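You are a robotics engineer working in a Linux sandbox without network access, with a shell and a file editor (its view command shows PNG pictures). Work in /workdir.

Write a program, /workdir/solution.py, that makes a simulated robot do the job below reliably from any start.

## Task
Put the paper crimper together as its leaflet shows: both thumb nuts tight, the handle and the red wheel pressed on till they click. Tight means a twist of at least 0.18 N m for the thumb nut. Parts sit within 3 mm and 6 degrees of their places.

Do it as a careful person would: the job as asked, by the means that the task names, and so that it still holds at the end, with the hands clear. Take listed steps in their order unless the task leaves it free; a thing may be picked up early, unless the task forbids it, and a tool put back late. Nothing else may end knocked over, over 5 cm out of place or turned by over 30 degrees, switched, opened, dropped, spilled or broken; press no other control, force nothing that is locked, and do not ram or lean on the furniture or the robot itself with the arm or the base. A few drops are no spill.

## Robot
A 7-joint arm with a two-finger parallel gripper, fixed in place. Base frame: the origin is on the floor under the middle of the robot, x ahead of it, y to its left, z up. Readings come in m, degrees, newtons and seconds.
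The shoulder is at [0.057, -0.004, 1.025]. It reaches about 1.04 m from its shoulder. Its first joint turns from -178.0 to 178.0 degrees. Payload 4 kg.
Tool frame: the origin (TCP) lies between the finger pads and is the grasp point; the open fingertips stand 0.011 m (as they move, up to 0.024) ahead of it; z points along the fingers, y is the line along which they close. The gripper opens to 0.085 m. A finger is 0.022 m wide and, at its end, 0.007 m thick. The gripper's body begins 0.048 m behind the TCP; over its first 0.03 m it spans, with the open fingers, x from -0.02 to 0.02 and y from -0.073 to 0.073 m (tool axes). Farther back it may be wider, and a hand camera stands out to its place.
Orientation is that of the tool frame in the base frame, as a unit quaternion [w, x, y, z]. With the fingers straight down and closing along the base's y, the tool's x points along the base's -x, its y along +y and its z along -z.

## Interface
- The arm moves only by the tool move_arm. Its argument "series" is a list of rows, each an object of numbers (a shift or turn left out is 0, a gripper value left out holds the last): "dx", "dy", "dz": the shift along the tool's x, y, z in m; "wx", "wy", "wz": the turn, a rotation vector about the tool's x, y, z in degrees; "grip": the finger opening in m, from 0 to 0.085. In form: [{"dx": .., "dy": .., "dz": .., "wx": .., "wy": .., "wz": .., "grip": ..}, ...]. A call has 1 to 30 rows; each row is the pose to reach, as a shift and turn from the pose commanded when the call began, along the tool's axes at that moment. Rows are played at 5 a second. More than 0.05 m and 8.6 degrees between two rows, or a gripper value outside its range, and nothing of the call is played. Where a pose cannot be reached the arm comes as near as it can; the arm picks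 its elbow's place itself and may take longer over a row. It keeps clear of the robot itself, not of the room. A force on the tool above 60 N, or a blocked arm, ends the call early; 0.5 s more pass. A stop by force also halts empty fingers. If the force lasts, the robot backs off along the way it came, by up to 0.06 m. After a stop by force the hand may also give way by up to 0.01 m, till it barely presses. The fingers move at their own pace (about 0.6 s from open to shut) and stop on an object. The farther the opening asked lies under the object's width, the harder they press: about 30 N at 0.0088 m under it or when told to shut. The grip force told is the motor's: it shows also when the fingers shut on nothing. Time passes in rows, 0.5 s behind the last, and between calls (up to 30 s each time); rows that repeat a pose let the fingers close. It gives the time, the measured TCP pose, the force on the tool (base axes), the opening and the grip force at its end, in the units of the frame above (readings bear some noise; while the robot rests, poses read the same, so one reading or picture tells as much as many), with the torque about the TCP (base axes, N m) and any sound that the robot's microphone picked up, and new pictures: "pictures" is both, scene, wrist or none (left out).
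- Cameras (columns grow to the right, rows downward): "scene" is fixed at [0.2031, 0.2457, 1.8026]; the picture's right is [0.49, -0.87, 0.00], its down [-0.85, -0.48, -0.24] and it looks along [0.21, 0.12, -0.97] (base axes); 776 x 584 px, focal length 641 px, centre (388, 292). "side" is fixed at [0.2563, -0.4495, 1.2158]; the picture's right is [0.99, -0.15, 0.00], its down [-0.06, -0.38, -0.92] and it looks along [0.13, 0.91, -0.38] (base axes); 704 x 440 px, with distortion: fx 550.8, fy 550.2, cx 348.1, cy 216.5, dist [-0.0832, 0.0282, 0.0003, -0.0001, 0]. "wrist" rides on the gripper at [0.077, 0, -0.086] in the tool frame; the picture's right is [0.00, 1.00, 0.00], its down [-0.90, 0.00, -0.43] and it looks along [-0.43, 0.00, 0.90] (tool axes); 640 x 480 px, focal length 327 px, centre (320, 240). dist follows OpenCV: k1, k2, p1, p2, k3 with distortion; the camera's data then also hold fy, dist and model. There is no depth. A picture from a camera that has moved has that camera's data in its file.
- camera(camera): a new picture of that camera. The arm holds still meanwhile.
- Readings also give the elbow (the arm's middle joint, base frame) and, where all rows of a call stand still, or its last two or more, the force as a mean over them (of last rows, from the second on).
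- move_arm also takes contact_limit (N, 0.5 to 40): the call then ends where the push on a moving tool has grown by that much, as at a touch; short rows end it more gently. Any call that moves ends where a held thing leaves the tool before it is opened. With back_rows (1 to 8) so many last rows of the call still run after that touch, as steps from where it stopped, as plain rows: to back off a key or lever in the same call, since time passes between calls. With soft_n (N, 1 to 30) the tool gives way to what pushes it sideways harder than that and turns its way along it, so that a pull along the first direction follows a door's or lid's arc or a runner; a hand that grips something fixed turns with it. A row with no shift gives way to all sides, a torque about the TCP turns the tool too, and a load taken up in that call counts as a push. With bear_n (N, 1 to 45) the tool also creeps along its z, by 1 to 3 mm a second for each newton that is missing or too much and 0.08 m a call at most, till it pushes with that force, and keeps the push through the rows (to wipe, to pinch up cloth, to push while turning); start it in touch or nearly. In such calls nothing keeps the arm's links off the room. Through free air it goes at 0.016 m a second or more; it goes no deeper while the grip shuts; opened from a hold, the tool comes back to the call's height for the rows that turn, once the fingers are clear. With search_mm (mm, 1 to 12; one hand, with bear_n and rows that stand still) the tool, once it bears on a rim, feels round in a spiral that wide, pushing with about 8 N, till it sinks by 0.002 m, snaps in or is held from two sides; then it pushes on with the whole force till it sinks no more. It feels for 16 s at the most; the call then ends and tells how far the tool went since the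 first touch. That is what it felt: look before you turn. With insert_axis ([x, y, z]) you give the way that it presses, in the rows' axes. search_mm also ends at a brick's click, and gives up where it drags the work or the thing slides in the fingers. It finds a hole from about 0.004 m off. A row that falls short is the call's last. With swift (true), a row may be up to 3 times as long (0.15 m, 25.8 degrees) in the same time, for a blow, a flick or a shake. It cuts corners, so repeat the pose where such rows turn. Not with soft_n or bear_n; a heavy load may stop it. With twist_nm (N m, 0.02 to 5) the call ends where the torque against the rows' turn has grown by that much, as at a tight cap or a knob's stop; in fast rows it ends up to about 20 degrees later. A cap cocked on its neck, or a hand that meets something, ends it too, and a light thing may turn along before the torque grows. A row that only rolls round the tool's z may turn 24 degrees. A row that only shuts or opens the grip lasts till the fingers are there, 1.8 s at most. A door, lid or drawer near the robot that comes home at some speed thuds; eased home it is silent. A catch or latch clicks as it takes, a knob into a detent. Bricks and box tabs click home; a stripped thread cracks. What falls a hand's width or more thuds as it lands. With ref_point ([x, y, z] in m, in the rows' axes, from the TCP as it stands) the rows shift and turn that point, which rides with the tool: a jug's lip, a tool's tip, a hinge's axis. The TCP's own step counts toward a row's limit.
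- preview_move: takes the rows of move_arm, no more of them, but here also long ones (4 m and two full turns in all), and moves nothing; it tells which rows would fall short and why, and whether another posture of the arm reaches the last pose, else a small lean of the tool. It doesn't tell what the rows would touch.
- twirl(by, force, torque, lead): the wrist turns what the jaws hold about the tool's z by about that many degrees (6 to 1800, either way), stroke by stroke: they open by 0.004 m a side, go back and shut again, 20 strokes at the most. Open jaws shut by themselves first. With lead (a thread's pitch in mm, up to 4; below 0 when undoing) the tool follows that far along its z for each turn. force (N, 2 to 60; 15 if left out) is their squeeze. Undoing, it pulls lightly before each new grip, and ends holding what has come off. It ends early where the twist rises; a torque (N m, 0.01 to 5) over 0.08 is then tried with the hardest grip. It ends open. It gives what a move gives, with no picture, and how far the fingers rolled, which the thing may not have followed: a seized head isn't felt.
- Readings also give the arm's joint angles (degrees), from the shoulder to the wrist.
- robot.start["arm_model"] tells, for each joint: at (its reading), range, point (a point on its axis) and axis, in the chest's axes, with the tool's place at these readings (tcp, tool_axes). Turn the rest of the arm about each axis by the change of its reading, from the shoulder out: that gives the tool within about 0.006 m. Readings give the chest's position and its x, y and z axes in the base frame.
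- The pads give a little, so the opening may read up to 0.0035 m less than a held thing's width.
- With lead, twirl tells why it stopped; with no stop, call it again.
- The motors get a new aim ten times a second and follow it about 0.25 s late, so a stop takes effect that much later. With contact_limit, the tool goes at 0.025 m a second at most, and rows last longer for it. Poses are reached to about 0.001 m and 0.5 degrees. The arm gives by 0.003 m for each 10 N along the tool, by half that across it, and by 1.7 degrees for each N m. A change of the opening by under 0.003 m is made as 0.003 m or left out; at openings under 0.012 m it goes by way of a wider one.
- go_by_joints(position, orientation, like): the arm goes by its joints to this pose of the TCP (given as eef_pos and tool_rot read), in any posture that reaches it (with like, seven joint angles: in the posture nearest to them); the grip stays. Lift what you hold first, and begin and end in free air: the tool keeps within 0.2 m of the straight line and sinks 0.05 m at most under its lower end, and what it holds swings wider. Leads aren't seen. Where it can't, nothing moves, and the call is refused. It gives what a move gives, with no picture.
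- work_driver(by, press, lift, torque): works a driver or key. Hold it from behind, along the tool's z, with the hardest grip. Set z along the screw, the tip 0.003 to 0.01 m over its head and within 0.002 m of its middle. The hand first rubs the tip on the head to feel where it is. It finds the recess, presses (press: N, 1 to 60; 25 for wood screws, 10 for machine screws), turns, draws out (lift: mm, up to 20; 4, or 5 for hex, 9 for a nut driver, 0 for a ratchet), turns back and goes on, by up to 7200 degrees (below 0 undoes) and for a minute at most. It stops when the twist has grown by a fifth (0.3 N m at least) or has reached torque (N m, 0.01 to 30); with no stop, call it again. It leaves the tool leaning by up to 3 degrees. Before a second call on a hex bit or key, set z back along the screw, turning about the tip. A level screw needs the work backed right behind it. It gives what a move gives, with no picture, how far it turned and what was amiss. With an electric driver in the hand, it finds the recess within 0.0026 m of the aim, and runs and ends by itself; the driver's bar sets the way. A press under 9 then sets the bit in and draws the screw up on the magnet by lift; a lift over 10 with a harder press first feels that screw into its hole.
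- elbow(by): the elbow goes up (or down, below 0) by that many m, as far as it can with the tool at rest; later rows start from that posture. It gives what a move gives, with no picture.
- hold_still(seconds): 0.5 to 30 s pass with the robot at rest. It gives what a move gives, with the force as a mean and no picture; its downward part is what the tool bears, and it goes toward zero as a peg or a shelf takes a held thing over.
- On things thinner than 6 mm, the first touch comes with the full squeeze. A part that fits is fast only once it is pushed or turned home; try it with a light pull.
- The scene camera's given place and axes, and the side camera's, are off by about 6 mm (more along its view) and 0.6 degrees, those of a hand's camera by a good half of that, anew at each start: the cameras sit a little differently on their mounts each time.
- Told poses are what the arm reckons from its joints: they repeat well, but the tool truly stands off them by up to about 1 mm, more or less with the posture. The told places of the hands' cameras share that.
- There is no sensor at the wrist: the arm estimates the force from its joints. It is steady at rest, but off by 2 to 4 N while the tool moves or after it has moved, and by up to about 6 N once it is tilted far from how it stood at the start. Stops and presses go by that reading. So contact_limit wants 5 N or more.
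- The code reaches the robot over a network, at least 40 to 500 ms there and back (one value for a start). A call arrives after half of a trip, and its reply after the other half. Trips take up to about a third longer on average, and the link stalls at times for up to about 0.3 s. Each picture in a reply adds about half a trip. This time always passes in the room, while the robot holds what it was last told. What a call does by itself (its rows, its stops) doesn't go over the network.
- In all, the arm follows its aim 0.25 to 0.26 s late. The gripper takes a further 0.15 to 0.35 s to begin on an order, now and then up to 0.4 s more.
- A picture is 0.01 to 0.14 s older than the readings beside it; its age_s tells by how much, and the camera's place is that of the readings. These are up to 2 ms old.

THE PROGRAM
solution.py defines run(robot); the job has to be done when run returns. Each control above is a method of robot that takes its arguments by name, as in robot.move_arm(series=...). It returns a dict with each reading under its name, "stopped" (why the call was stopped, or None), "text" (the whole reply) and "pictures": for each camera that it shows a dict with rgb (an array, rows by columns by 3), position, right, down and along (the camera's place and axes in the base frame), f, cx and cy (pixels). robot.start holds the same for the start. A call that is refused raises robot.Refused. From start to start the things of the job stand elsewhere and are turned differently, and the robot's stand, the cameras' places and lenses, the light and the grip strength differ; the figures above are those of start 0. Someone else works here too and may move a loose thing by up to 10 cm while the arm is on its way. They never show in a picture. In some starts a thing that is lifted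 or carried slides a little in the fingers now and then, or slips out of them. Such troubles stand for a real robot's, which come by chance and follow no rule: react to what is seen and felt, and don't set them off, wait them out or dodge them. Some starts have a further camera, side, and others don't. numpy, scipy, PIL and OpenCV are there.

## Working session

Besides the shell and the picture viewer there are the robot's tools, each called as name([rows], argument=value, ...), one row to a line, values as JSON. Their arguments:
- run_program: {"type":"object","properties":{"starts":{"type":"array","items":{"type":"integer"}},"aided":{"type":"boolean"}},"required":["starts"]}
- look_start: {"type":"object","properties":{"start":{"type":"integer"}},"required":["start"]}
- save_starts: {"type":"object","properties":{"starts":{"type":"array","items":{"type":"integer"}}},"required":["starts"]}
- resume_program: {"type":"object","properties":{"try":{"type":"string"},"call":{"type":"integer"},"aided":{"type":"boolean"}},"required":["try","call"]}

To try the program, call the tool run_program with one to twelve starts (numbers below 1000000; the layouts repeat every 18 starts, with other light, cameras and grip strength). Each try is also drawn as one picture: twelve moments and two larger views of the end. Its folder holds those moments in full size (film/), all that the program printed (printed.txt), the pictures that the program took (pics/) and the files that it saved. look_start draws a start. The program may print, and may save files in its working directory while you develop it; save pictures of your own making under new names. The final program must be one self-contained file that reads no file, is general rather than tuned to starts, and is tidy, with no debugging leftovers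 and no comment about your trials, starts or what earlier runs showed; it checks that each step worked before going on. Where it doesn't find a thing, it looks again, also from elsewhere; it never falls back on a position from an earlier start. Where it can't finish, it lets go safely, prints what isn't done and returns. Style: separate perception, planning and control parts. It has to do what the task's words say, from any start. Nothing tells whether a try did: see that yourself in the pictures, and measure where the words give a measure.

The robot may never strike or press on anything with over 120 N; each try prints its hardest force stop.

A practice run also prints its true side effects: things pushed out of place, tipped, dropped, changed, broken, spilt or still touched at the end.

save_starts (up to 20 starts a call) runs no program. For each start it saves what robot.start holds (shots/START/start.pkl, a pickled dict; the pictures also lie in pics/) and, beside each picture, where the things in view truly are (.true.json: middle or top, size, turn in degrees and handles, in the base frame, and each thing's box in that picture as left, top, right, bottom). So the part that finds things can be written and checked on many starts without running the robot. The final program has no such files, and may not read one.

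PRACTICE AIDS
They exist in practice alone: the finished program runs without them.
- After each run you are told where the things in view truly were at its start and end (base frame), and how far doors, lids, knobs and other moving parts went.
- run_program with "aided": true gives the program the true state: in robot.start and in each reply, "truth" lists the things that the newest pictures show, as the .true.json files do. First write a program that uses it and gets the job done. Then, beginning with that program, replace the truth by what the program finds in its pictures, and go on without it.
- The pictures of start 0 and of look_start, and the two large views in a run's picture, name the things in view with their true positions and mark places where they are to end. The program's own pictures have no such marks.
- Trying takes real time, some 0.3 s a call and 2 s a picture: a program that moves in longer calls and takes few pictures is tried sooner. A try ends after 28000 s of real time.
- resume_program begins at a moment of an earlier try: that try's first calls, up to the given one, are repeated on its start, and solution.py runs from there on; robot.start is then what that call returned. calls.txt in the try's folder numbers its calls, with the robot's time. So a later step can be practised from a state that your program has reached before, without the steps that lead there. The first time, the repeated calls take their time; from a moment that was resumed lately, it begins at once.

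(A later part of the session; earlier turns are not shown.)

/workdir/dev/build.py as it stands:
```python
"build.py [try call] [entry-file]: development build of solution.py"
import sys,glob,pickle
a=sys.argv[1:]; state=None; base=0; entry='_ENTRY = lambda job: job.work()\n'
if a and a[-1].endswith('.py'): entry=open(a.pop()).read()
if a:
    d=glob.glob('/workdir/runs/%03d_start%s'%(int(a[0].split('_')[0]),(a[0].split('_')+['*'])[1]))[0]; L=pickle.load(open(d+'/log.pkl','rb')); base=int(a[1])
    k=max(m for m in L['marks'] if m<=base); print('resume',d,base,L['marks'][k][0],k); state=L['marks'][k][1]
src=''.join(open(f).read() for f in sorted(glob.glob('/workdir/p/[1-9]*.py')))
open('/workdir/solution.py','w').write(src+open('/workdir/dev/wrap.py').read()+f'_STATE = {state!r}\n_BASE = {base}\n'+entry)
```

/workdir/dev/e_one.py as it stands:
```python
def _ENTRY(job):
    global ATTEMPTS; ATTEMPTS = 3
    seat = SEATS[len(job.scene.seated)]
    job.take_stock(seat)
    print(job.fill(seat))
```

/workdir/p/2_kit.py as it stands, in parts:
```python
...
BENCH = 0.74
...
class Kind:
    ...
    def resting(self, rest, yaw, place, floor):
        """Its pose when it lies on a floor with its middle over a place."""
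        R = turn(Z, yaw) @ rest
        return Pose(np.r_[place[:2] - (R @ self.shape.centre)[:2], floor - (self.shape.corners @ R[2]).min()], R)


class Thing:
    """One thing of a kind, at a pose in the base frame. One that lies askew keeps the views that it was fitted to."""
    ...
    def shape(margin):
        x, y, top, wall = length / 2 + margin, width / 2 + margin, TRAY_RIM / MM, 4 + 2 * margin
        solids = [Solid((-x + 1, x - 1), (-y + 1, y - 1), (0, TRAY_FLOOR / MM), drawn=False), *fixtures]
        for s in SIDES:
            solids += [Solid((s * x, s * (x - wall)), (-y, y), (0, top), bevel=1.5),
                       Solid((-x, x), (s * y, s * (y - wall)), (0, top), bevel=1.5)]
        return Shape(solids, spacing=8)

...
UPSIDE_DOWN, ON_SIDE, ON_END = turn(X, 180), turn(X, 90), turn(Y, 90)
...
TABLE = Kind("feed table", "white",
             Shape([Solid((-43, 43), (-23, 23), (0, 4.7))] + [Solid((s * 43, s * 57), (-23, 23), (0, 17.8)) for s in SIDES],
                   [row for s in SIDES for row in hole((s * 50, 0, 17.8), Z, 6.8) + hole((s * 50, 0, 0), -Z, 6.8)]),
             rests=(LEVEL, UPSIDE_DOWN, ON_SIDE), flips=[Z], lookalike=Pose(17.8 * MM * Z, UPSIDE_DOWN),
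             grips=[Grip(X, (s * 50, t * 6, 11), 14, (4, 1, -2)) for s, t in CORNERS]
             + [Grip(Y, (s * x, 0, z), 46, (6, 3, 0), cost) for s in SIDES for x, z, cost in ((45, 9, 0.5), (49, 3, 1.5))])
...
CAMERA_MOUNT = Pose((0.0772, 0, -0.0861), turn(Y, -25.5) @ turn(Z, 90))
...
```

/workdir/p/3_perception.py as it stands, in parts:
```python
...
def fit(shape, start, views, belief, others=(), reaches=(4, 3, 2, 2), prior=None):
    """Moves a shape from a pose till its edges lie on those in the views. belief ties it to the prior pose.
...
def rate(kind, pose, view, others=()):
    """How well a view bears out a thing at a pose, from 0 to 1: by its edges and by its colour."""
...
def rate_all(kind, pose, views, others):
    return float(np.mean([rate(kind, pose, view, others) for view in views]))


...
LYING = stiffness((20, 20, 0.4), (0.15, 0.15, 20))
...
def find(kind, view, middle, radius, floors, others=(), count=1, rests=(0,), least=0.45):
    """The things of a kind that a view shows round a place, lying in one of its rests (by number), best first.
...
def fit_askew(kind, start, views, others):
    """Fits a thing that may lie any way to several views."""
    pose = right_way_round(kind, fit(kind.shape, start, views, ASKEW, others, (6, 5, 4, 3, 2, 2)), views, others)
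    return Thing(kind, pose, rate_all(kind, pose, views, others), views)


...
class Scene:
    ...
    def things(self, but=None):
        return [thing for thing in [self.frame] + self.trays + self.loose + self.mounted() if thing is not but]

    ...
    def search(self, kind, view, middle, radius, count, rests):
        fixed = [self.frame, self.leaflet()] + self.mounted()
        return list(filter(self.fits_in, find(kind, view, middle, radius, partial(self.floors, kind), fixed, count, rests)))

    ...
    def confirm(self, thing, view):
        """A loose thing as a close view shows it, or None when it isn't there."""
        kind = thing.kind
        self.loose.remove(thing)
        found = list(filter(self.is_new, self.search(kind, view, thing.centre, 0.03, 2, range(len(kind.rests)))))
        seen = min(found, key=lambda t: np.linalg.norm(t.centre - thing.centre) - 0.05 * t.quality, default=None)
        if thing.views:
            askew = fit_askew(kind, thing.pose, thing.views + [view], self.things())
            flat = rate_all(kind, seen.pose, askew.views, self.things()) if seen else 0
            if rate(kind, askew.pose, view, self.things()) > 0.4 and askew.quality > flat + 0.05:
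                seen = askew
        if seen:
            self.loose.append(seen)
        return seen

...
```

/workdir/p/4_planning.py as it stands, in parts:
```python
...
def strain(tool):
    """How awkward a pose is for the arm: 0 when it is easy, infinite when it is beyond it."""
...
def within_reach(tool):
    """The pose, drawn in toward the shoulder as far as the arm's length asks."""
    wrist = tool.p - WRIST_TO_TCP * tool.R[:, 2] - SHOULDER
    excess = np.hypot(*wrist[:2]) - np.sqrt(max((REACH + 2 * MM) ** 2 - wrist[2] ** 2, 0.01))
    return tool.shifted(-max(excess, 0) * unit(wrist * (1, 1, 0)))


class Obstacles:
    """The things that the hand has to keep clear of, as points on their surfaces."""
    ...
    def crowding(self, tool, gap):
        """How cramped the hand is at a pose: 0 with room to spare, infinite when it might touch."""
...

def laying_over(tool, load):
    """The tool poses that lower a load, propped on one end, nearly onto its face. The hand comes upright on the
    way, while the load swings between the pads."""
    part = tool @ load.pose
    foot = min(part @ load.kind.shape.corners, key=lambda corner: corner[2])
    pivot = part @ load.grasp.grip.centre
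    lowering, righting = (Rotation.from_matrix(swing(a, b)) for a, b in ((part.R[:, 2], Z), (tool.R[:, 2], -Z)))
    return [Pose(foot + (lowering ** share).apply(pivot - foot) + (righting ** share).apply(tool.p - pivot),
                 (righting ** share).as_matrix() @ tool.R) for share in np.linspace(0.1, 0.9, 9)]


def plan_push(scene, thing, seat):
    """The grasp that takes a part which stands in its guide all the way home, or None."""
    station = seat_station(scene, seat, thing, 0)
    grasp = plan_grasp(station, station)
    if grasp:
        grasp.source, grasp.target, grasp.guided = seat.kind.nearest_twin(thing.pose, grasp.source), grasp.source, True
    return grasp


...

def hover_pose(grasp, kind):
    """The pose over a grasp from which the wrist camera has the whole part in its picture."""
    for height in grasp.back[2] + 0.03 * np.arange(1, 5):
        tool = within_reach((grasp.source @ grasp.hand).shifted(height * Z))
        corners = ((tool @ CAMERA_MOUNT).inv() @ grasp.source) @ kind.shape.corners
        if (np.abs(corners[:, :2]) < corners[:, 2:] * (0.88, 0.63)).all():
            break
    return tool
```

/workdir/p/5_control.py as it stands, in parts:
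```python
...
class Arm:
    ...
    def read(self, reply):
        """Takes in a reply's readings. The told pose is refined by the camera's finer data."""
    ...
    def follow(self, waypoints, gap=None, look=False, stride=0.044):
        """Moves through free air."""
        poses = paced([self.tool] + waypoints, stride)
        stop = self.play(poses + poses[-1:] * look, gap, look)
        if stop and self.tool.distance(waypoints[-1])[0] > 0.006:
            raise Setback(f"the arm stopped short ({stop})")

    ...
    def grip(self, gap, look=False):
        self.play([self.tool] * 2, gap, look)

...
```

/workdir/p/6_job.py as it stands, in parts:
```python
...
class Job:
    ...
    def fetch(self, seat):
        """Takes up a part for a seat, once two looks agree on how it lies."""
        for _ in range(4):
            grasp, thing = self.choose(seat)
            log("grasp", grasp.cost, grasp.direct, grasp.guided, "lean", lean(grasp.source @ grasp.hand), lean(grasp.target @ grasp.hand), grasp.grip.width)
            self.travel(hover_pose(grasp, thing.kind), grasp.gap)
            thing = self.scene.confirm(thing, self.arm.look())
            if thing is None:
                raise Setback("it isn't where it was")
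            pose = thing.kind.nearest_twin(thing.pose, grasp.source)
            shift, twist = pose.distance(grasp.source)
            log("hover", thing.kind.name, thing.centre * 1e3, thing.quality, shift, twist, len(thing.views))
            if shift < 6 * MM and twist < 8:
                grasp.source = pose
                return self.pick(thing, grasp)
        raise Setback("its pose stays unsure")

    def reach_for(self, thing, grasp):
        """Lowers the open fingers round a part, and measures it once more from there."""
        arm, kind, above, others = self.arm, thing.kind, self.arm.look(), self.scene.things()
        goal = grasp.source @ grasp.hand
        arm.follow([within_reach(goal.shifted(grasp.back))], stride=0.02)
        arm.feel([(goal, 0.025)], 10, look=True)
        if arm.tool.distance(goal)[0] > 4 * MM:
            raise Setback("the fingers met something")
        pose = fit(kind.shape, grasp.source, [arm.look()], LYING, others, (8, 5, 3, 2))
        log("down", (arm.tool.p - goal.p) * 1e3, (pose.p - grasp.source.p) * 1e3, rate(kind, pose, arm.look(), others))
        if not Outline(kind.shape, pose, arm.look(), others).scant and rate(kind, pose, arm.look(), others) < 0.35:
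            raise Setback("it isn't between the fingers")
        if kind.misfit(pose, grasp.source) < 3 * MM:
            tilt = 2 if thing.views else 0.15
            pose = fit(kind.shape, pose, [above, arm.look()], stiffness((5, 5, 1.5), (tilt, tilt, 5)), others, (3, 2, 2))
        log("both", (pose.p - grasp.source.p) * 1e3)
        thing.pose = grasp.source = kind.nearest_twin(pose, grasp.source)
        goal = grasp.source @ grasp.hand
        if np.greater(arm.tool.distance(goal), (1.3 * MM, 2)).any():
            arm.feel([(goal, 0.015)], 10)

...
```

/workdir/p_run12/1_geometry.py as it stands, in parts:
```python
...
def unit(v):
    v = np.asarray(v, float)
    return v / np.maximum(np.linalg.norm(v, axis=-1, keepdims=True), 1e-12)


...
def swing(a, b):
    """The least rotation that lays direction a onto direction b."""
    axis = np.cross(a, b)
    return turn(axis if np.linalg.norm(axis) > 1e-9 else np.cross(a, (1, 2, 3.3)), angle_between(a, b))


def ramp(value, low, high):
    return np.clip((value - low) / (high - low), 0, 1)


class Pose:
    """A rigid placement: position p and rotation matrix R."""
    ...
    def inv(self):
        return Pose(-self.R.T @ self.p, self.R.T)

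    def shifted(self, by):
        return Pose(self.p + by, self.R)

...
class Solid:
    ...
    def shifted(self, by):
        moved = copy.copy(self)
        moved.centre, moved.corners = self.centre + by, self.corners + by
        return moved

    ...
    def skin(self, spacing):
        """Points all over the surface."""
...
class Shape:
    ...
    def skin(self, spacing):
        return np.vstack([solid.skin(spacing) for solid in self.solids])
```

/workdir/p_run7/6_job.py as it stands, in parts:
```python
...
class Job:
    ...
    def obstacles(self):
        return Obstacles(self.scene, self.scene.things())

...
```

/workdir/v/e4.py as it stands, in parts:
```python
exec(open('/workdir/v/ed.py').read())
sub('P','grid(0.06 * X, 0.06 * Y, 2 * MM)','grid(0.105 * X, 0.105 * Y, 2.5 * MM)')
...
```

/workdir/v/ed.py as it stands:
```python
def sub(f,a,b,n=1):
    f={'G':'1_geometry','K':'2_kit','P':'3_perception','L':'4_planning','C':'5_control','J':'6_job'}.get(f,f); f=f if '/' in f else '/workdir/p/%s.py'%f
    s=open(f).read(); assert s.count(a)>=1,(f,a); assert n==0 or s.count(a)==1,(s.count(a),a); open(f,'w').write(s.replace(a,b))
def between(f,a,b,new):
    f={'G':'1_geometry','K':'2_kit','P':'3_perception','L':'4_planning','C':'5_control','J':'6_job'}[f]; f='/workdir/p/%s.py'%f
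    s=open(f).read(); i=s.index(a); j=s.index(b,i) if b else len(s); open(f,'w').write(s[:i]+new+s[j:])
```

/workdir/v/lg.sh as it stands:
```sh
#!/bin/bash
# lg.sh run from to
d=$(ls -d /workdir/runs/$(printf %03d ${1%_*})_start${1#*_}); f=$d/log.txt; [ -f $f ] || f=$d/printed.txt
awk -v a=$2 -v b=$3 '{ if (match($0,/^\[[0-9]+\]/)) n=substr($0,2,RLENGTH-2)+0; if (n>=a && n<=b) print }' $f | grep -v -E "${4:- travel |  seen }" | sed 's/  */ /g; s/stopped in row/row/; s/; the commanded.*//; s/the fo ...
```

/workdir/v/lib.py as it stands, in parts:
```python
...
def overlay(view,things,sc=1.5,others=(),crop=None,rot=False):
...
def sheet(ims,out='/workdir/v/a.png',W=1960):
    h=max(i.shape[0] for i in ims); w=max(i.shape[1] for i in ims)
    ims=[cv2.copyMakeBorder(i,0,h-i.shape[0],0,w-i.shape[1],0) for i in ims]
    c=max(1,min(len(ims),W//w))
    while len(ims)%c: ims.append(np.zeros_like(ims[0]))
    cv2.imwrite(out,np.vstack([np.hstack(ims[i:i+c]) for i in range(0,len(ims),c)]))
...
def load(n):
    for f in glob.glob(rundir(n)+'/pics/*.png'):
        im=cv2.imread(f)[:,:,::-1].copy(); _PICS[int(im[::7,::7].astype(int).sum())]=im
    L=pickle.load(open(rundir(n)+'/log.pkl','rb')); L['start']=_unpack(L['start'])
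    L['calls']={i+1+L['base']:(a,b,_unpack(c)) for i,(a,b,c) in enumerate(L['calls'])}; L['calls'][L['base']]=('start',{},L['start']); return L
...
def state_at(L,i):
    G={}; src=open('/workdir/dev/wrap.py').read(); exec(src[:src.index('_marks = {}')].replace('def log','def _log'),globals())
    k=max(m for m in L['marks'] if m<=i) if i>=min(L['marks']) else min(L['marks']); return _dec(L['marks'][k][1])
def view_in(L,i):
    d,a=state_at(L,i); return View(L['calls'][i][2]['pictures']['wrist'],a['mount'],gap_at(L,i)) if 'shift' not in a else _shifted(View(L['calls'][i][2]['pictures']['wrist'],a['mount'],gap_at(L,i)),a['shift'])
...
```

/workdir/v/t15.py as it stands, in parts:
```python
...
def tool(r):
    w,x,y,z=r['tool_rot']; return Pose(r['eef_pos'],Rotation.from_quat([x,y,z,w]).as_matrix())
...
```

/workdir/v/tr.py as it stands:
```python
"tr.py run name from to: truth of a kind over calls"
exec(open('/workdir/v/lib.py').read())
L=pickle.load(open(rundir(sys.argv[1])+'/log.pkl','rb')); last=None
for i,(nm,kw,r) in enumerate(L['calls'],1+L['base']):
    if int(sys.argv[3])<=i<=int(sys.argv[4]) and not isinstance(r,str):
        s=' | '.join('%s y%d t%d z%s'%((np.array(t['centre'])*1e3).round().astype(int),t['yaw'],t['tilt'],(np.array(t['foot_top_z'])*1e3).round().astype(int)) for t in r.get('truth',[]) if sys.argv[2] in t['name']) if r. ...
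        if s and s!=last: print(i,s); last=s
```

```bash
cd /workdir; sed -n '/^def likely_places/,/^def frame_near/p' p/3_perception.py; cat > v/t27.py <<'E'
exec(open('/workdir/v/lib.py').read())
L=load('16_224'); ims=[]
d,a=state_at(L,61); sc=d['scene']
th=Thing(TABLE,TABLE.resting(UPSIDE_DOWN,122.3,np.array([.288,.4465,0]),BENCH))
for i in (52,62):
    v=view_in(L,i); print(rate(TABLE,th.pose,v,sc.things()))
    for r in range(3):
        for t in find(TABLE,v,th.centre,0.03,partial(sc.floors,TABLE),[sc.frame],2,[r],least=0.1): print(r,t.centre*1e3,t.pose.yaw,t.pose.R[2],t.quality)
    ims.append(overlay(v,[th],1.3))
sheet(ims)
E
python3 v/t27.py
```

```text
def likely_places(kind, rest_index, view, middle, radius, floor, count):
    """Places (with a yaw and a score) where a patch of the kind's colour has about its footprint."""
    cell = max(1.5 * MM, kind.shape.radius / 35)
    lying = Thing(kind, kind.resting(kind.rests[rest_index], 0, middle, floor))
    height = floor + min(lying.centre[2] - floor, 0.012 if kind.name == FRAME.name else 0.02)
    points, colour, seen = plan_view(view, kind.colour, height, middle, radius + kind.shape.radius, cell)
    best, best_yaw = np.zeros_like(colour), np.zeros_like(colour)
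    for yaw, inside, around in footprints(kind, rest_index, cell):
        share, within, band_share, outside = (cv2.filter2D(layer, -1, mask, borderType=cv2.BORDER_CONSTANT)
                                              for mask in (inside, around) for layer in (seen, colour * seen))
        score = (within / np.maximum(share, 0.7) - outside / np.maximum(band_share, 0.5))
        best_yaw[score > best] = yaw
        best = np.maximum(best, score)
    best[np.linalg.norm(points[..., :2] - middle[:2], axis=2) > radius] = 0
    places = []
    while len(places) < count and best.max() > 0.17:
        at = np.unravel_index(best.argmax(), best.shape)
        places.append((points[at], float(best_yaw[at]), float(best[at])))
        best[np.linalg.norm(points - points[at], axis=2) < min(0.7 * kind.shape.radius, 0.035)] = 0
    return places


LYING = stiffness((20, 20, 0.4), (0.15, 0.15, 20))


def merit(thing, view, others):
    """A thing's quality together with how well its colour stands out along its outline."""
    return thing.quality + best_shift(thing.kind, thing.pose, view, np.zeros((1, 3)), others)[0]


def settle(kind, rest, place, yaw, floor, view, others):
    """Searches and fits a resting thing near a place. Gives its merit and the thing, or None."""
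    pixel = view.pixel_size(place)
    yaws, reach = kind.yaws(rest, 10), max(7 * MM, 5 * pixel, 0.12 * kind.shape.radius)
    if kind.long:
        turns = (0, 90, 180, 270) if kind.shape.radius > 0.12 else (0, 180)
        yaws = [yaw + k + t for k in (-4, -2, 0, 2, 4) for t in turns if t <= yaws[-1]]
    shifts = grid(X * max(reach, 0.024 * (kind.axis is X)), Y * reach, max(1.3 * pixel, 0.8 * MM))
    tried = [best_shift(kind, kind.resting(rest, y, place, floor), view, shifts @ turn(Z, y).T, others) for y in yaws]
    tried.sort(key=lambda t: -t[0])
    rivals = [tried[0]] + [t for t in tried if t[1].distance(tried[0][1])[1] > 45][:1]
    fitted = []
    for score, start in rivals:
        if score > 0.25:
            pose = right_way_round(kind, fit(kind.shape, start, [view], LYING, others, (4, 3, 2)), [view], others)
            thing = Thing(kind, pose, rate(kind, pose, view, others))
            fitted.append((merit(thing, view, others), thing))
    return max(fitted, key=lambda f: f[0], default=(0, None))


def find(kind, view, middle, radius, floors, others=(), count=1, rests=(0,), least=0.45):
    """The things of a kind that a view shows round a place, lying in one of its rests (by number), best first.
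    floors(place) gives the heights that a thing may lie on there."""
    found = []
    for index in rests:
        for place, yaw, _ in likely_places(kind, index, view, middle, radius, floors(middle)[0], count + 2):
            for floor in floors(place):
                score, thing = settle(kind, kind.rests[index], place, yaw, floor, view, others)
                if thing and thing.quality > least:
                    found.append((score - 0.1 * (index >= kind.usual), thing))
    kept = []
    for _, thing in sorted(found, key=lambda f: -f[0]):
        if not any(overlap(thing, other) for other in kept):
            kept.append(thing)
    return kept[:count]


def on_bench(_):
    return [BENCH]


def patches(kind, views, middle, radius):
    """Patches of a kind's colour and size that two views show at any height: places and yaws, best first."""
    cell, found = max(1.5 * MM, kind.shape.radius / 35), []
    for view, floor in itertools.product(views, (BENCH, BENCH + 0.06)):
        for place, yaw, _ in likely_places(kind, 0, view, middle, radius, floor, 5):
            _, inside, around = next(print_ for print_ in footprints(kind, 0, cell) if print_[0] == yaw)
            ray = (place - view.camera.p) / (place[2] - view.camera.p[2])
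            places = place + (np.arange(BENCH + 0.007, BENCH + 0.135, 0.003)[:, None] - place[2]) * ray
            scores = np.min([colour_share(kind, other, places, inside, cell) - colour_share(kind, other, places, around, cell)
                             for other in views], axis=0)
            found.append((scores.max(), places[scores.argmax()], yaw))
    kept = []
    for score, place, yaw in sorted(found, key=lambda f: -f[0]):
        if score > 0.12 and all(np.linalg.norm(place - other) > 0.02 for other, _ in kept):
            kept.append((place, yaw))
    return kept


def colour_share(kind, view, places, mask, cell):
    """How much of a mask, laid level round each of the places, has the kind's colour in a view."""
    cells = (np.argwhere(mask > 0)[:, ::-1] - len(mask) // 2) * cell
    pixels = view.project(places[:, None] + np.c_[cells, np.zeros(len(cells))])
    return sample(view.layer(kind.colour), np.clip(pixels, -10, 4000)).mean(1)


ASKEW = stiffness((20, 20, 20), (15, 15, 15))
TILTS = [[LEVEL]] + [[turn(out, angle) for out, _ in ring(X, Y, count)] for angle, count in ((14, 6), (28, 8), (42, 10))]


def fit_askew(kind, start, views, others):
    """Fits a thing that may lie any way to several views."""
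    pose = right_way_round(kind, fit(kind.shape, start, views, ASKEW, others, (6, 5, 4, 3, 2, 2)), views, others)
    return Thing(kind, pose, rate_all(kind, pose, views, others), views)


def find_askew(kind, views, place, yaw, floor, others):
    """The thing of a kind that two close views show at a place above a floor, however it lies there."""
    yaws = [yaw + k + t for k in (-10, -5, 0, 5, 10) for t in (0, 180)[:3 - len(kind.flips)]] if kind.long else None
    shifts = grid(X * max(0.011, 0.25 * kind.shape.radius), Y * 0.011, 1.1 * MM) @ turn(Z, yaw).T
    best = Thing(kind, Pose(), 0.0)
    for tilts in TILTS:
        attitudes = [tilt @ turn(Z, y) @ rest for tilt in tilts for rest in kind.rests for y in yaws or kind.yaws(rest, 12)]
        for view, other in (views, views[::-1]):
            tried = [best_shift(kind, Pose(place - R @ kind.shape.centre, R), view, shifts, others) for R in attitudes]
            along = np.arange(-0.025, 0.025, MM)[:, None] * unit(place - view.camera.p)
            tried = [(score + again, pose) for score, start in sorted(tried, key=lambda t: -t[0])[:20]
                     for again, pose in [best_shift(kind, start, other, along, others)]]
            things = [fit_askew(kind, pose, views, others) for _, pose in sorted(tried, key=lambda t: -t[0])[:4]]
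            best = max([best] + [thing for thing in things if thing.foot > floor - 2.5 * MM], key=lambda t: t.quality)
        if best.quality > 0.8:
            break
    return best


def overlap(a, b, margin=1.5 * MM):
    """Whether two things would fill the same space."""
    if np.linalg.norm(a.centre - b.centre) > a.kind.shape.radius + b.kind.shape.radius:
        return False
    small, large = sorted((a, b), key=lambda thing: thing.kind.shape.radius)
    points = (large.pose.inv() @ small.pose) @ small.kind.shape.skin(4 * MM)
    return np.mean(large.kind.shape.distance(points) < margin) > 0.25


def find_frame(view, middle, radius, seated):
    """The frame with its seated parts, known by its teal base and turned so that its red stripe is where the view
    shows it."""
    for frame in find(assembly(len(seated)), view, middle, radius, on_bench, count=2, least=0.3):
        for flip in (LEVEL, turn(Z, 180)):
            pose = frame.pose @ Pose(R=flip)
            stripe = pose @ (np.array([(x, y, 12) for x in range(-24, 25, 6) for y in (-70, -66)]) * MM)
            if sample(view.layer("red"), view.project(stripe)).mean() > 0.35:
                return pose
    return None


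def frame_near(near, view, seated):
0.9950212492354596
0 [267.55 477.09 748.91] 112.08152508565773 [0. 0. 1.] 0.4371094933895856
1 [267.3  476.76 748.92] 111.46676056625914 [0. 0. 1.] 0.41447866373816405
2 [290.92 433.63 763.  ] 131.90432989316417 [ 0. -1.  0.] 0.4935939395088784
0.8687873550770926
0 [267.83 477.22 748.89] 113.81504422121402 [-0.  0.  1.] 0.37442019539826754
1 [267.96 477.02 748.91] 113.06891242540337 [ 0. -0.  1.] 0.37991410253187125
2 [274.31 445.57 763.01] 122.22095495564285 [0. 1. 0.] 0.3714064920591088
```

View /workdir/v/a.png

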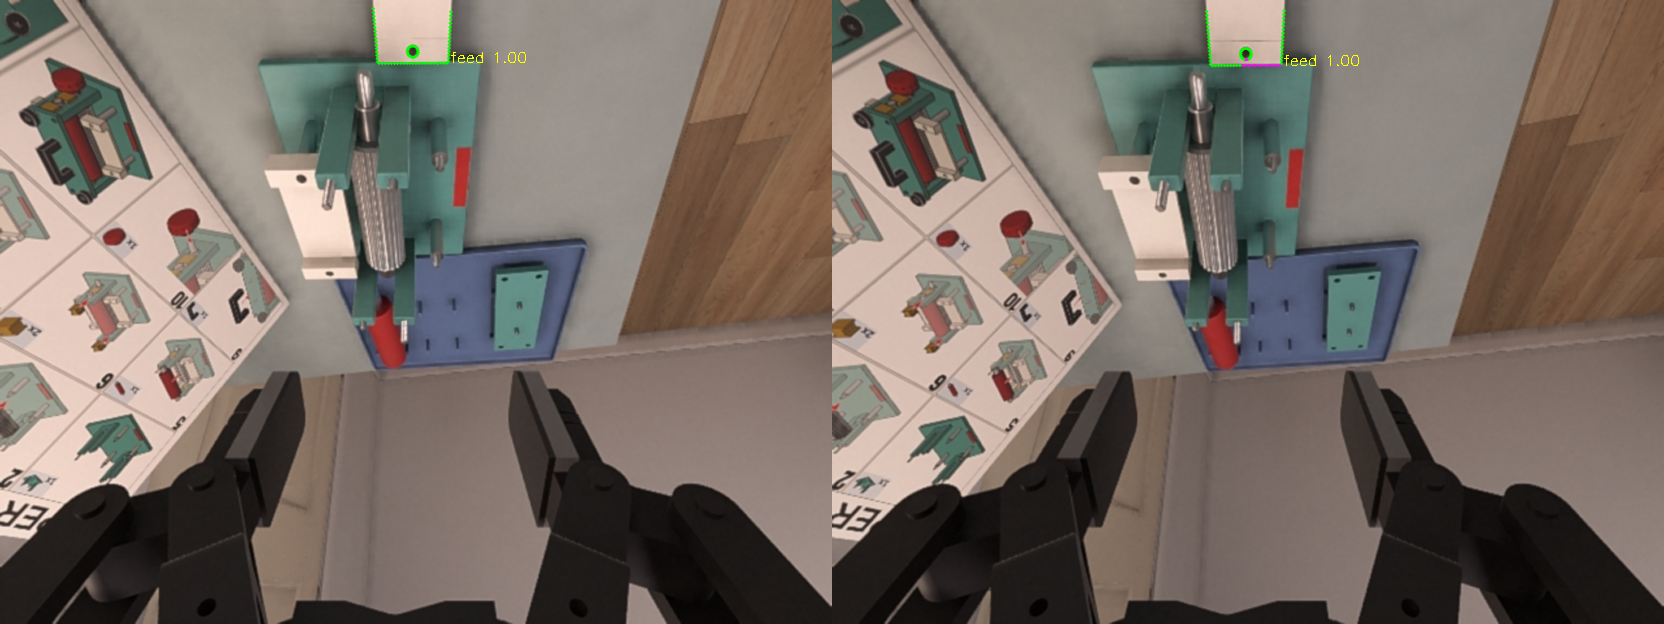

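```bash
cd /workdir; cat > /tmp/e.py <<'E'
exec(open('/workdir/v/ed.py').read())
between('L','def hover_pose',None,'''def hover_pose(grasp, kind, obstacles):
    """The pose over a grasp, or a little aside, from which the wrist camera has most of the part in its picture."""
    above = (grasp.source @ grasp.hand).shifted(grasp.back)
    shifts = [aside * unit(above.R[:, 0] * (1, 1, 0)) + up * Z for aside in (0, 0.04, 0.08) for up in 0.03 * np.arange(1, 5)]
    poses = [within_reach(above.shifted(shift)) for shift in shifts]

    def cut_off(tool):
        points = ((tool @ CAMERA_MOUNT).inv() @ grasp.source) @ kind.shape.skin(0.008)
        return (np.abs(points[:, :2]) > points[:, 2:] * (0.88, 0.63)).any(1).mean()

    clear = [tool for tool in poses[4:] if strain(tool) + obstacles.crowding(tool, grasp.gap) < np.inf]
    return min(poses[:4] + clear, key=cut_off)
''')
sub('J','hover_pose(grasp, thing.kind)','hover_pose(grasp, thing.kind, Obstacles(self.scene))')
sub('J','''        arm.follow([within_reach(goal.shifted(grasp.back))], stride=0.02)
''','''        heights = (arm.tool.p[2] - goal.p[2]) * Z, grasp.back
        arm.follow([within_reach(goal.shifted(up)) for up in heights], stride=0.02)
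''')
sub('P','''        found = list(filter(self.is_new, self.search(kind, view, thing.centre, 0.03, 2, range(len(kind.rests)))))
''','''        found = list(filter(self.is_new, self.search(kind, view, thing.centre, 0.03, 2, range(len(kind.rests)))))
''')
E
python3 /tmp/e.py; python3 dev/build.py 12_224 43 dev/e_one.py
```

```text
resume /workdir/runs/012_start224 43 front feed table setback 43
```

resume_program(try="012_start224", call=43, aided=true)

```text
start 224: the program ran to its end; ended at 480 s after 54 calls; force stops 0; side effects: none; picture: runs/017_start224/film.png
truly, at the start (base frame, m): fluted roller middle [0.098, 0.699, 0.762], turned -126.0 degrees; rubber roller middle [0.144, 0.753, 0.762], turned -119.0 degrees; bridge plate middle [0.027, 0.635, 0.76], turned -48.0 degrees; feed table middle [0.517, 0.392, 0.753], turned -42.0 degrees; bearing block middle [0.364, 0.274, 0.754], turned 33.0 degrees; bearing block middle [0.29, 0.382, 0.75], turned 140.0 degrees; feed table middle [0.453, 0.345, 0.753], turned -19.0 degrees; bearing block middle [0.426, 0.272, 0.754], turned -42.0 degrees; bearing block middle [0.388, 0.23, 0.754], turned -42.0 degrees; thumb nut middle [0.589, 0.21, 0.752], turned -153.0 degrees; thumb nut middle [0.44, 0.163, 0.752], turned 3.0 degrees; carrying handle middle [0.507, 0.183, 0.751], turned -43.0 degrees; turning wheel middle [0.553, 0.271, 0.757], turned -66.0 degrees; fittings tray middle [0.493, 0.279, 0.746], turned -42.0 degrees
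truly, at the end (base frame, m): fluted roller middle [0.235, 0.585, 0.782], turned 33.0 degrees; rubber roller middle [0.115, 0.796, 0.762], turned 39.0 degrees; bridge plate middle [-0.003, 0.677, 0.76], turned -50.0 degrees; feed table middle [0.19, 0.567, 0.803], turned 124.0 degrees; bearing block middle [0.364, 0.274, 0.754], turned 33.0 degrees; bearing block middle [0.29, 0.38, 0.75], turned 139.0 degrees; feed table middle [0.268, 0.618, 0.803], turned -57.0 degrees; bearing block middle [0.426, 0.272, 0.754], turned -42.0 degrees; bearing block middle [0.388, 0.23, 0.754], turned -42.0 degrees; thumb nut middle [0.589, 0.21, 0.752], turned -153.0 degrees; thumb nut middle [0.44, 0.163, 0.752], turned 3.0 degrees; carrying handle middle [0.507, 0.183, 0.751], turned -43.0 degrees; turning wheel middle [0.553, 0.271, 0.757], turned -66.0 degrees; crimper frame middle [0.23, 0.593, 0.804], turned -57.0 degrees; roller tray middle [0.043, 0.734, 0.751], turned -51.0 degrees; crimper leaflet middle [0.447, 0.725, 0.873], turned -49.0 degrees
front feed table: it isn't where it was
True
```

```bash
cd /workdir; v/lg.sh 17_224 43 170 'travel| seen |load' | head -70; python3 v/tr.py 17_224 "feed table" 0 200
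```

```text
[49] frame [229.6 591.95 739.59] -56.9402 mount [ 3.65 3.95 -3.25 4.63 -3.14 5.72] 0.8245
[49] inspect [288.44 446.46 748.98] 122.1978
[51] flat [288.12 446.6 748.84] 122.2845 [ 0. 0. -1.] 0.9944
[51] ===== front feed table 259.3 [44.4, 39.9, -32.9, 91.0, 24.2, 56.4, -81.7]
[51] grasp 17.4654 False False lean 30.0721 30.0 0.046
[52] hover feed table [288.1 445.92 749.02] 0.9556 0.0007 0.0246 0
[54] down [-0.14 -0.73 -0.37] [ 0.19 -0.38 -0.25] 0.9745
[54] both [ 0.18 -0.32 -0.33]
[55] closed 0.046 33.5 [-1.4 -2.6 -0.2]
[56] ===== front feed table held 294.2 [26.3, 38.1, -35.2, 100.9, -12.4, 35.7, -101.2]
[59] grasp 10.9663 False False lean 45.1593 60.0 0.046
[60] hover feed table [348.59 424.36 748.97] 0.6606 0.0124 0.2289 0
[60] grasp 14.1274 False False lean 0.0052 0.0 0.046
[61] hover feed table [348.77 423.73 749.08] 0.7226 0.0007 0.0345 0
[63] down [ 0.27 -0.13 0.22] [ 0.61 -0.57 -0.12] 0.6674
[63] both [-0.02 0.06 -0.27]
[64] closed 0.046 33.7 [-0.6 1. -3.3]
[65] ===== front feed table held 337.7 [16.2, 63.9, -68.8, 90.9, 62.6, 70.4, 37.6]
[68] grasp 10.9442 False False lean 45.0881 60.0 0.046
[69] hover feed table [328.47 445.48 748.86] 0.6976 0.0169 0.1164 0
[69] grasp 10.934 False False lean 44.9797 60.0 0.046
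[70] hover feed table [318.81 455.18 749.02] 0.7125 0.0137 0.0343 0
[70] grasp 10.9358 False False lean 45.0137 60.0 0.046
[71] hover feed table [319.38 454.53 748.91] 0.6514 0.0009 0.0322 0
[73] down [0.27 0.14 0.08] [0.05 0.06 0.02] 0.6691
[73] both [0.05 0.04 0.22]
[74] closed 0.046 33.9 [-2.3 -0.8 1.5]
[75] ===== front feed table held 377.5 [-5.7, 85.5, -85.7, 88.4, 45.6, 61.5, 64.4]
[77] propped [461.33 304.69 853.22] [-0.8 2.3 -3.5]
[78] STOP move_arm row 13: touch
[78] laid [433.11 335.45 846.54] [-1.3 -0.1 -2.5] 38.5333
[79] grasp 0.4608 True False lean 0.0 0.0 0.014
[80] SETBACK it isn't where it was [479.57 277.85 845.74]
[80] ===== front feed table setback 396.7 [15.7, 42.3, -29.5, 90.2, 24.2, 54.0, -8.3]
[86] frame [229.43 592.1 739.74] -56.9327 mount [ 3.39 3.93 -2.92 4.56 -3.11 5.74] 0.8294
[86] inspect [404.23 368.58 752.97] 132.643
[88] flat [408.47 361.2 752.75] 133.998 [-0. 0. 1.] 0.7245
[88] askew [407.64 362.24 758.74] 133.9622 [0.09 0.01 1. ] 0.9538
[88] ===== front feed table 449.5 [35.9, 36.9, -20.3, 90.7, 14.3, 54.8, -73.8]
[88] grasp 0.5552 True False lean 5.441 0.0 0.014
[89] hover feed table [407.67 362.26 759.06] 0.9605 0.0003 0.3479 3
[91] down [-0.27 0.66 -0.38] [0.43 0.3 0.3 ] 0.9813
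[91] both [-0.03 0.19 -0.19]
[92] closed 0.014 33.7 [-1.2 -0.7 -1.8]
[93] ===== front feed table held 466.7 [15.2, 46.9, -36.1, 91.7, 25.4, 51.0, -14.2]
[94] align [229.39 592.81 740.03] -56.8228 0.8093 [ -0.01 -1.38 -13.59] 0.3315 [-1.1 1.2 -1.9]
[95] align [229.4 592.96 740.33] -56.6846 0.8113 [ 0.67 0.32 -0.04] 0.3677 [-0.1 0.5 -1.2]
[96] enter -0.4357 [-1.7 -0.4 -1.7]
[96] entered 0.9116 [ 0.66 0.31 -0.44]
[97] seated 0.9878 True [-0.04 -0.31 0.41]
[97] end; cpu 88.6828
45 [288 447 749] y-58 t180 z[740 758] | [268 618 803] y-57 t0 z[794 812]
55 [288 446 749] y-58 t180 z[740 758] | [268 618 803] y-57 t0 z[794 812]
60 [339 434 749] y-45 t180 z[740 758] | [268 618 803] y-57 t0 z[794 812]
69 [330 444 749] y-45 t180 z[740 758] | [268 618 803] y-57 t0 z[794 812]
78 [449 320 802] y135 t82 z[744 859] | [268 618 803] y-57 t0 z[794 812]
80 [408 362 759] y134 t6 z[744 774] | [268 618 803] y-57 t0 z[794 812]
92 [407 363 759] y134 t6 z[744 774] | [268 618 803] y-57 t0 z[794 812]
94 [191 568 833] y123 t1 z[824 843] | [268 618 803] y-57 t0 z[794 812]
95 [190 566 820] y123 t1 z[810 829] | [268 618 803] y-57 t0 z[794 812]
96 [190 567 803] y124 t0 z[794 812] | [268 618 803] y-57 t0 z[794 812]
```

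```bash
cd /workdir; cat > /tmp/e.py <<'E'
exec(open('/workdir/v/ed.py').read())
sub('P','0.024 * (kind.axis is X)','0.024 * kind.long')
between('L','def laying_over','def plan_push','''def laying_over(tool, load):
    """The tool poses that lower a load, propped on one end, nearly onto its face. The load swings between the pads,
    and once it is under way the hand comes upright."""
    part = tool @ load.pose
    foot = min(part @ load.kind.shape.corners, key=lambda corner: corner[2])
    pivot = part @ load.grasp.grip.centre
    lowering, righting = (Rotation.from_matrix(swing(a, b)) for a, b in ((part.R[:, 2], Z), (tool.R[:, 2], -Z)))
    turns = [(lowering ** share, righting ** ramp(share, 0.3, 0.9)) for share in np.linspace(0.1, 0.9, 9)]
    return [Pose(foot + lowered.apply(pivot - foot) + righted.apply(tool.p - pivot), righted.as_matrix() @ tool.R)
            for lowered, righted in turns]


''')
E
python3 /tmp/e.py; cat > v/t27.py <<'E'
exec(open('/workdir/v/lib.py').read())
L=load('17_224'); ims=[]
d,a=state_at(L,61); sc=d['scene']
for i,p in ((60,(.339,.434)),(61,(.339,.434)),(69,(.33,.444)),(70,(.33,.444)),(71,(.33,.444))):
    th=Thing(TABLE,TABLE.resting(UPSIDE_DOWN,135,np.r_[p,0],BENCH))
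    v=view_in(L,i); print(i,rate(TABLE,th.pose,v,sc.things()))
    F=find(TABLE,v,th.centre,0.03,partial(sc.floors,TABLE),[sc.frame],2,range(3),least=0.1)
    for t in F: print('  ',t.centre*1e3,t.pose.yaw,t.pose.R[2],t.quality)
    ims.append(overlay(v,F[:1],1.0))
sheet(ims[:1]+ims[2:4])
E
python3 v/t27.py
```

```text
60 0.9256419665064506
   [340.87 436.26 748.71] 138.41498917565355 [-0.  0.  1.] 0.5119230572440961
   [343.76 414.08 762.75] 135.0519726363819 [-0.  1. -0.] 0.4134559409287614
61 0.9273587078989662
   [338.45 434.04 748.81] 134.98208803961685 [-0.  0. -1.] 0.9999999999999996
   [333.82 423.25 763.16] 134.98296228717342 [-0.  1.  0.] 0.5482956990761678
69 0.9993376186350887
   [330.03 443.92 749.15] 134.91156712372342 [ 0. -0. -1.] 0.9989308321772877
   [326.65 432.59 763.25] 134.89413169864366 [0. 1. 0.] 0.40681322930794334
70 1.0
   [330.23 443.75 748.88] 134.9129912550103 [ 0.  0. -1.] 0.9999999999999998
71 0.9846589624480169
   [330.16 443.75 748.82] 134.9777306818903 [-0.  0. -1.] 1.0
   [324.84 421.43 762.99] -53.79824655856597 [ 0. -1. -0.] 0.22275323522852544
```

View /workdir/v/a.png

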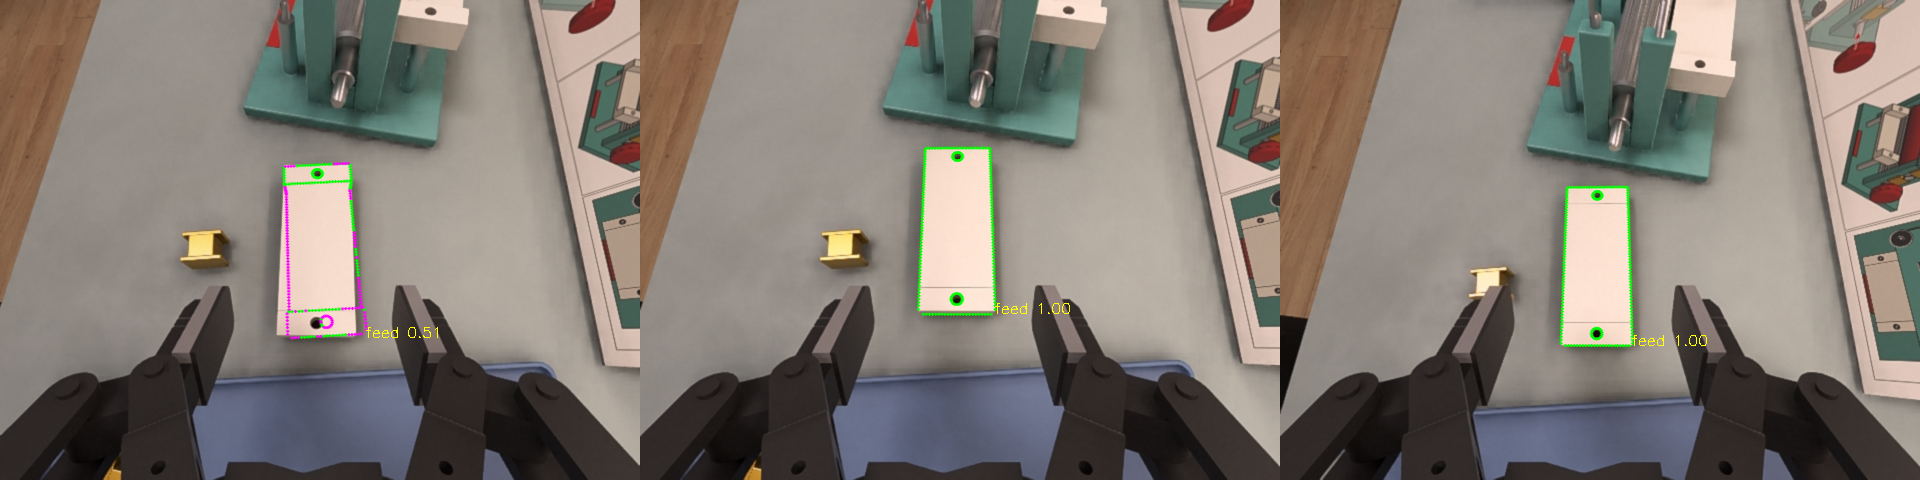

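```bash
cd /workdir; cat > /tmp/e.py <<'E'
exec(open('/workdir/v/ed.py').read())
between('P','    def confirm','    def strays','''    def confirm(self, thing, view):
        """A loose thing as a close view shows it, or None when it isn't there."""
        self.loose.remove(thing)
        kind, others = thing.kind, self.things()
        found = list(filter(self.is_new, self.search(kind, view, thing.centre, 0.03, 2, range(len(kind.rests)))))
        seen = min(found, key=lambda t: np.linalg.norm(t.centre - thing.centre) - 0.05 * t.quality, default=None)
        if thing.views:
            askew = fit_askew(kind, thing.pose, thing.views + [view], others)
            flat = rate_all(kind, seen.pose, askew.views, others) if seen else 0
            if rate(kind, askew.pose, view, others) > 0.4 and askew.quality > flat + 0.05:
                seen = askew
        else:
            pose = fit(kind.shape, thing.pose, [view], LYING, others, (8, 5, 3, 2))
            unmoved = Thing(kind, pose, rate(kind, pose, view, others))
            if unmoved.quality > max(0.75, seen.quality + 0.15 if seen else 0):
                seen = unmoved
        if seen:
            self.loose.append(seen)
        return seen

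''')
E
python3 /tmp/e.py; python3 dev/build.py 12_224 43 dev/e_one.py
```

```text
resume /workdir/runs/012_start224 43 front feed table setback 43
```

resume_program(try="012_start224", call=43, aided=true)

```text
start 224: the program ran to its end; ended at 504 s after 61 calls; force stops 0; side effects: none; picture: runs/018_start224/film.png
truly, at the start (base frame, m): fluted roller middle [0.098, 0.699, 0.762], turned -126.0 degrees; rubber roller middle [0.144, 0.753, 0.762], turned -119.0 degrees; bridge plate middle [0.027, 0.635, 0.76], turned -48.0 degrees; feed table middle [0.517, 0.392, 0.753], turned -42.0 degrees; bearing block middle [0.364, 0.274, 0.754], turned 33.0 degrees; bearing block middle [0.29, 0.382, 0.75], turned 140.0 degrees; feed table middle [0.453, 0.345, 0.753], turned -19.0 degrees; bearing block middle [0.426, 0.272, 0.754], turned -42.0 degrees; bearing block middle [0.388, 0.23, 0.754], turned -42.0 degrees; thumb nut middle [0.589, 0.21, 0.752], turned -153.0 degrees; thumb nut middle [0.44, 0.163, 0.752], turned 3.0 degrees; carrying handle middle [0.507, 0.183, 0.751], turned -43.0 degrees; turning wheel middle [0.553, 0.271, 0.757], turned -66.0 degrees; fittings tray middle [0.493, 0.279, 0.746], turned -42.0 degrees
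truly, at the end (base frame, m): fluted roller middle [0.235, 0.585, 0.782], turned 33.0 degrees; rubber roller middle [0.115, 0.796, 0.762], turned 39.0 degrees; bridge plate middle [-0.003, 0.677, 0.76], turned -50.0 degrees; feed table middle [0.191, 0.567, 0.803], turned 123.0 degrees; bearing block middle [0.364, 0.274, 0.754], turned 33.0 degrees; bearing block middle [0.29, 0.381, 0.75], turned 139.0 degrees; feed table middle [0.268, 0.618, 0.803], turned -57.0 degrees; bearing block middle [0.426, 0.272, 0.754], turned -42.0 degrees; bearing block middle [0.388, 0.23, 0.754], turned -42.0 degrees; thumb nut middle [0.589, 0.21, 0.752], turned -153.0 degrees; thumb nut middle [0.44, 0.163, 0.752], turned 3.0 degrees; carrying handle middle [0.507, 0.183, 0.751], turned -43.0 degrees; turning wheel middle [0.553, 0.271, 0.757], turned -66.0 degrees; crimper frame middle [0.23, 0.593, 0.804], turned -57.0 degrees; roller tray middle [0.043, 0.734, 0.751], turned -51.0 degrees; crimper leaflet middle [0.447, 0.725, 0.873], turned -49.0 degrees
front feed table: the feed table left the fingers
front feed table: the feed table left the fingers
True
```

```bash
cd /workdir; v/lg.sh 18_224 43 170 'travel| seen |load' | head -70; python3 v/tr.py 18_224 "feed table" 0 200
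```

```text
[49] frame [229.61 591.95 739.58] -56.9259 mount [ 3.65 3.95 -3.25 4.62 -3.15 5.72] 0.8207
[49] inspect [288.32 446.4 749.03] 122.2286
[51] flat [288.09 446.53 748.74] 122.2757 [ 0. 0. -1.] 0.9923
[51] ===== front feed table 259.0 [45.0, 39.6, -32.0, 91.1, 23.7, 56.3, -81.1]
[51] grasp 17.4661 False False lean 30.086 30.0 0.046
[52] hover feed table [288.05 445.83 748.95] 0.9428 0.0007 0.0614 0
[54] down [ 1.19 -0.23 0.36] [ 0.26 -0.28 -0.21] 0.9678
[54] both [ 0.23 -0.23 -0.29]
[55] closed 0.046 33.5 [-1.9 -0.9 0. ]
[56] ===== front feed table held 294.8 [26.2, 38.3, -35.5, 100.6, -11.8, 36.0, -101.9]
[59] grasp 10.9331 False False lean 44.9455 60.0 0.046
[60] hover feed table [337.63 434.6 748.33] 0.976 0.0017 0.0632 0
[62] down [-0.21 -0.06 0.01] [-0.74 0.61 -0.51] 0.8831
[62] both [ 0.3 -0.33 0.98]
[63] closed 0.046 34.0 [-1.8 -2.3 -0.9]
[64] ===== front feed table held 323.1 [-8.2, 87.9, -84.7, 87.1, 46.4, 62.8, 68.4]
[66] propped [460.85 305.49 853.43] [-2. 0.9 -1.4]
[67] laid [413.43 353.46 776.74] [-1.6 -1.2 2. ] 0.3498
[68] grasp 0.4606 True False lean 0.0 0.0 0.014
[69] hover feed table [446.95 320.89 753.39] 0.8746 0.0026 0.0853 0
[71] down [ 0.54 -0.45 -0.41] [ 0.06 -0.1 0.09] 0.9836
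[71] both [ 0.03 -0.08 0.06]
[72] closed 0.014 33.2 [-1.5 0.2 -1. ]
[73] STOP move_arm row 5: the held thing left the tool
[73] SETBACK the feed table left the fingers [479.6 281.29 796.04]
[73] ===== front feed table setback 354.5 [15.9, 47.4, -30.1, 92.5, 30.0, 48.1, -13.2]
[79] frame [229.44 592.22 739.88] -56.8962 mount [ 3.39 3.93 -2.93 4.58 -3.09 5.73] 0.8425
[79] inspect [447.45 320.65 753.02] 135.1613
[81] flat [446.95 320.62 752.41] 135.2478 [-0. -0. 1.] 0.9769
[81] ===== front feed table 405.4 [28.2, 37.2, -21.3, 90.6, 15.3, 55.1, -74.8]
[81] grasp 0.8484 True False lean 0.2046 0.0 0.014
[82] hover feed table [447.1 320.88 753.1 ] 0.8969 0.0008 0.1436 0
[84] down [-0.26 0.26 -0.49] [ 0.1 -0.03 -0.27] 0.991
[84] both [ 0.05 -0.13 -0.39]
[85] closed 0.014 33.6 [-0.5 0.4 -0.9]
[86] ===== front feed table held 422.2 [24.0, 45.4, -35.0, 93.5, 31.3, 51.1, -25.4]
[87] STOP move_arm row 6: the held thing left the tool
[87] SETBACK the feed table left the fingers [324.56 436.2 879.02]
[87] ===== front feed table setback 424.1 [37.6, 41.6, -36.3, 87.0, 27.4, 59.9, -39.3]
[93] frame [229.61 591.9 739.57] -56.9842 mount [ 3.43 3.93 -2.95 4.56 -3.13 5.74] 0.8454
[93] inspect [367.1 395.82 748.91] 120.0068
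[95] flat [371.6 385.76 749.62] 119.4937 [-0. -0. 1.] 0.6033
[95] askew [372.23 386.45 757.54] 120.3632 [-0.14 -0.04 0.99] 0.9751
[95] ===== front feed table 474.7 [36.4, 38.3, -28.0, 91.6, 20.5, 55.0, -78.9]
[95] grasp 0.6634 True False lean 8.4824 0.0 0.014
[96] hover feed table [372.22 386.58 757.69] 0.971 0.0002 0.1345 3
[98] down [0.27 0.13 0.48] [0.16 0.06 0.3 ] 0.9824
[98] both [0.11 0.09 0.23]
[99] closed 0.014 34.0 [-1.5 1. -1.9]
[100] ===== front feed table held 491.5 [32.2, 41.9, -30.5, 97.0, 36.3, 52.6, -49.9]
[101] align [229.35 592.72 740.1 ] -56.8414 0.8394 [ -0.77 -0.2 -15.23] 0.3417 [-0.9 -1.2 -2.1]
[102] align [229.53 593.01 739.96] -56.7909 0.8286 [ 0.09 -0.03 -0.18] 0.1728 [ 0.2 -0.4 -1.4]
[103] enter 0.0089 [-0.9 -0.3 0.9]
[103] entered 0.3556 [ 0.18 -0.01 0.01]
[104] seated 0.9898 True [ 0.33 -0.16 0.28]
[104] end; cpu 84.6749
45 [288 447 749] y-58 t180 z[740 758] | [268 618 803] y-57 t0 z[794 812]
55 [289 447 749] y-58 t180 z[740 758] | [268 618 803] y-57 t0 z[794 812]
63 [339 434 749] y-45 t180 z[740 758] | [268 618 803] y-57 t0 z[794 812]
67 [447 320 759] y135 t6 z[744 774] | [268 618 803] y-57 t0 z[794 812]
69 [447 321 753] y135 t0 z[744 762] | [268 618 803] y-57 t0 z[794 812]
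72 [447 320 753] y135 t0 z[744 762] | [268 618 803] y-57 t0 z[794 812]
75 [447 321 753] y135 t0 z[744 762] | [268 618 803] y-57 t0 z[794 812]
85 [447 321 753] y136 t0 z[744 762] | [268 618 803] y-57 t0 z[794 812]
87 [372 386 758] y120 t8 z[740 776] | [268 618 803] y-57 t0 z[794 812]
89 [372 387 758] y120 t8 z[740 776] | [268 618 803] y-57 t0 z[794 812]
99 [372 386 758] y120 t8 z[740 776] | [268 618 803] y-57 t0 z[794 812]
101 [191 567 835] y123 t0 z[825 844] | [268 618 803] y-57 t0 z[794 812]
102 [190 566 820] y123 t0 z[810 829] | [268 618 803] y-57 t0 z[794 812]
103 [190 567 803] y123 t0 z[794 812] | [268 618 803] y-57 t0 z[794 812]
104 [191 567 803] y123 t0 z[794 812] | [268 618 803] y-57 t0 z[794 812]
```

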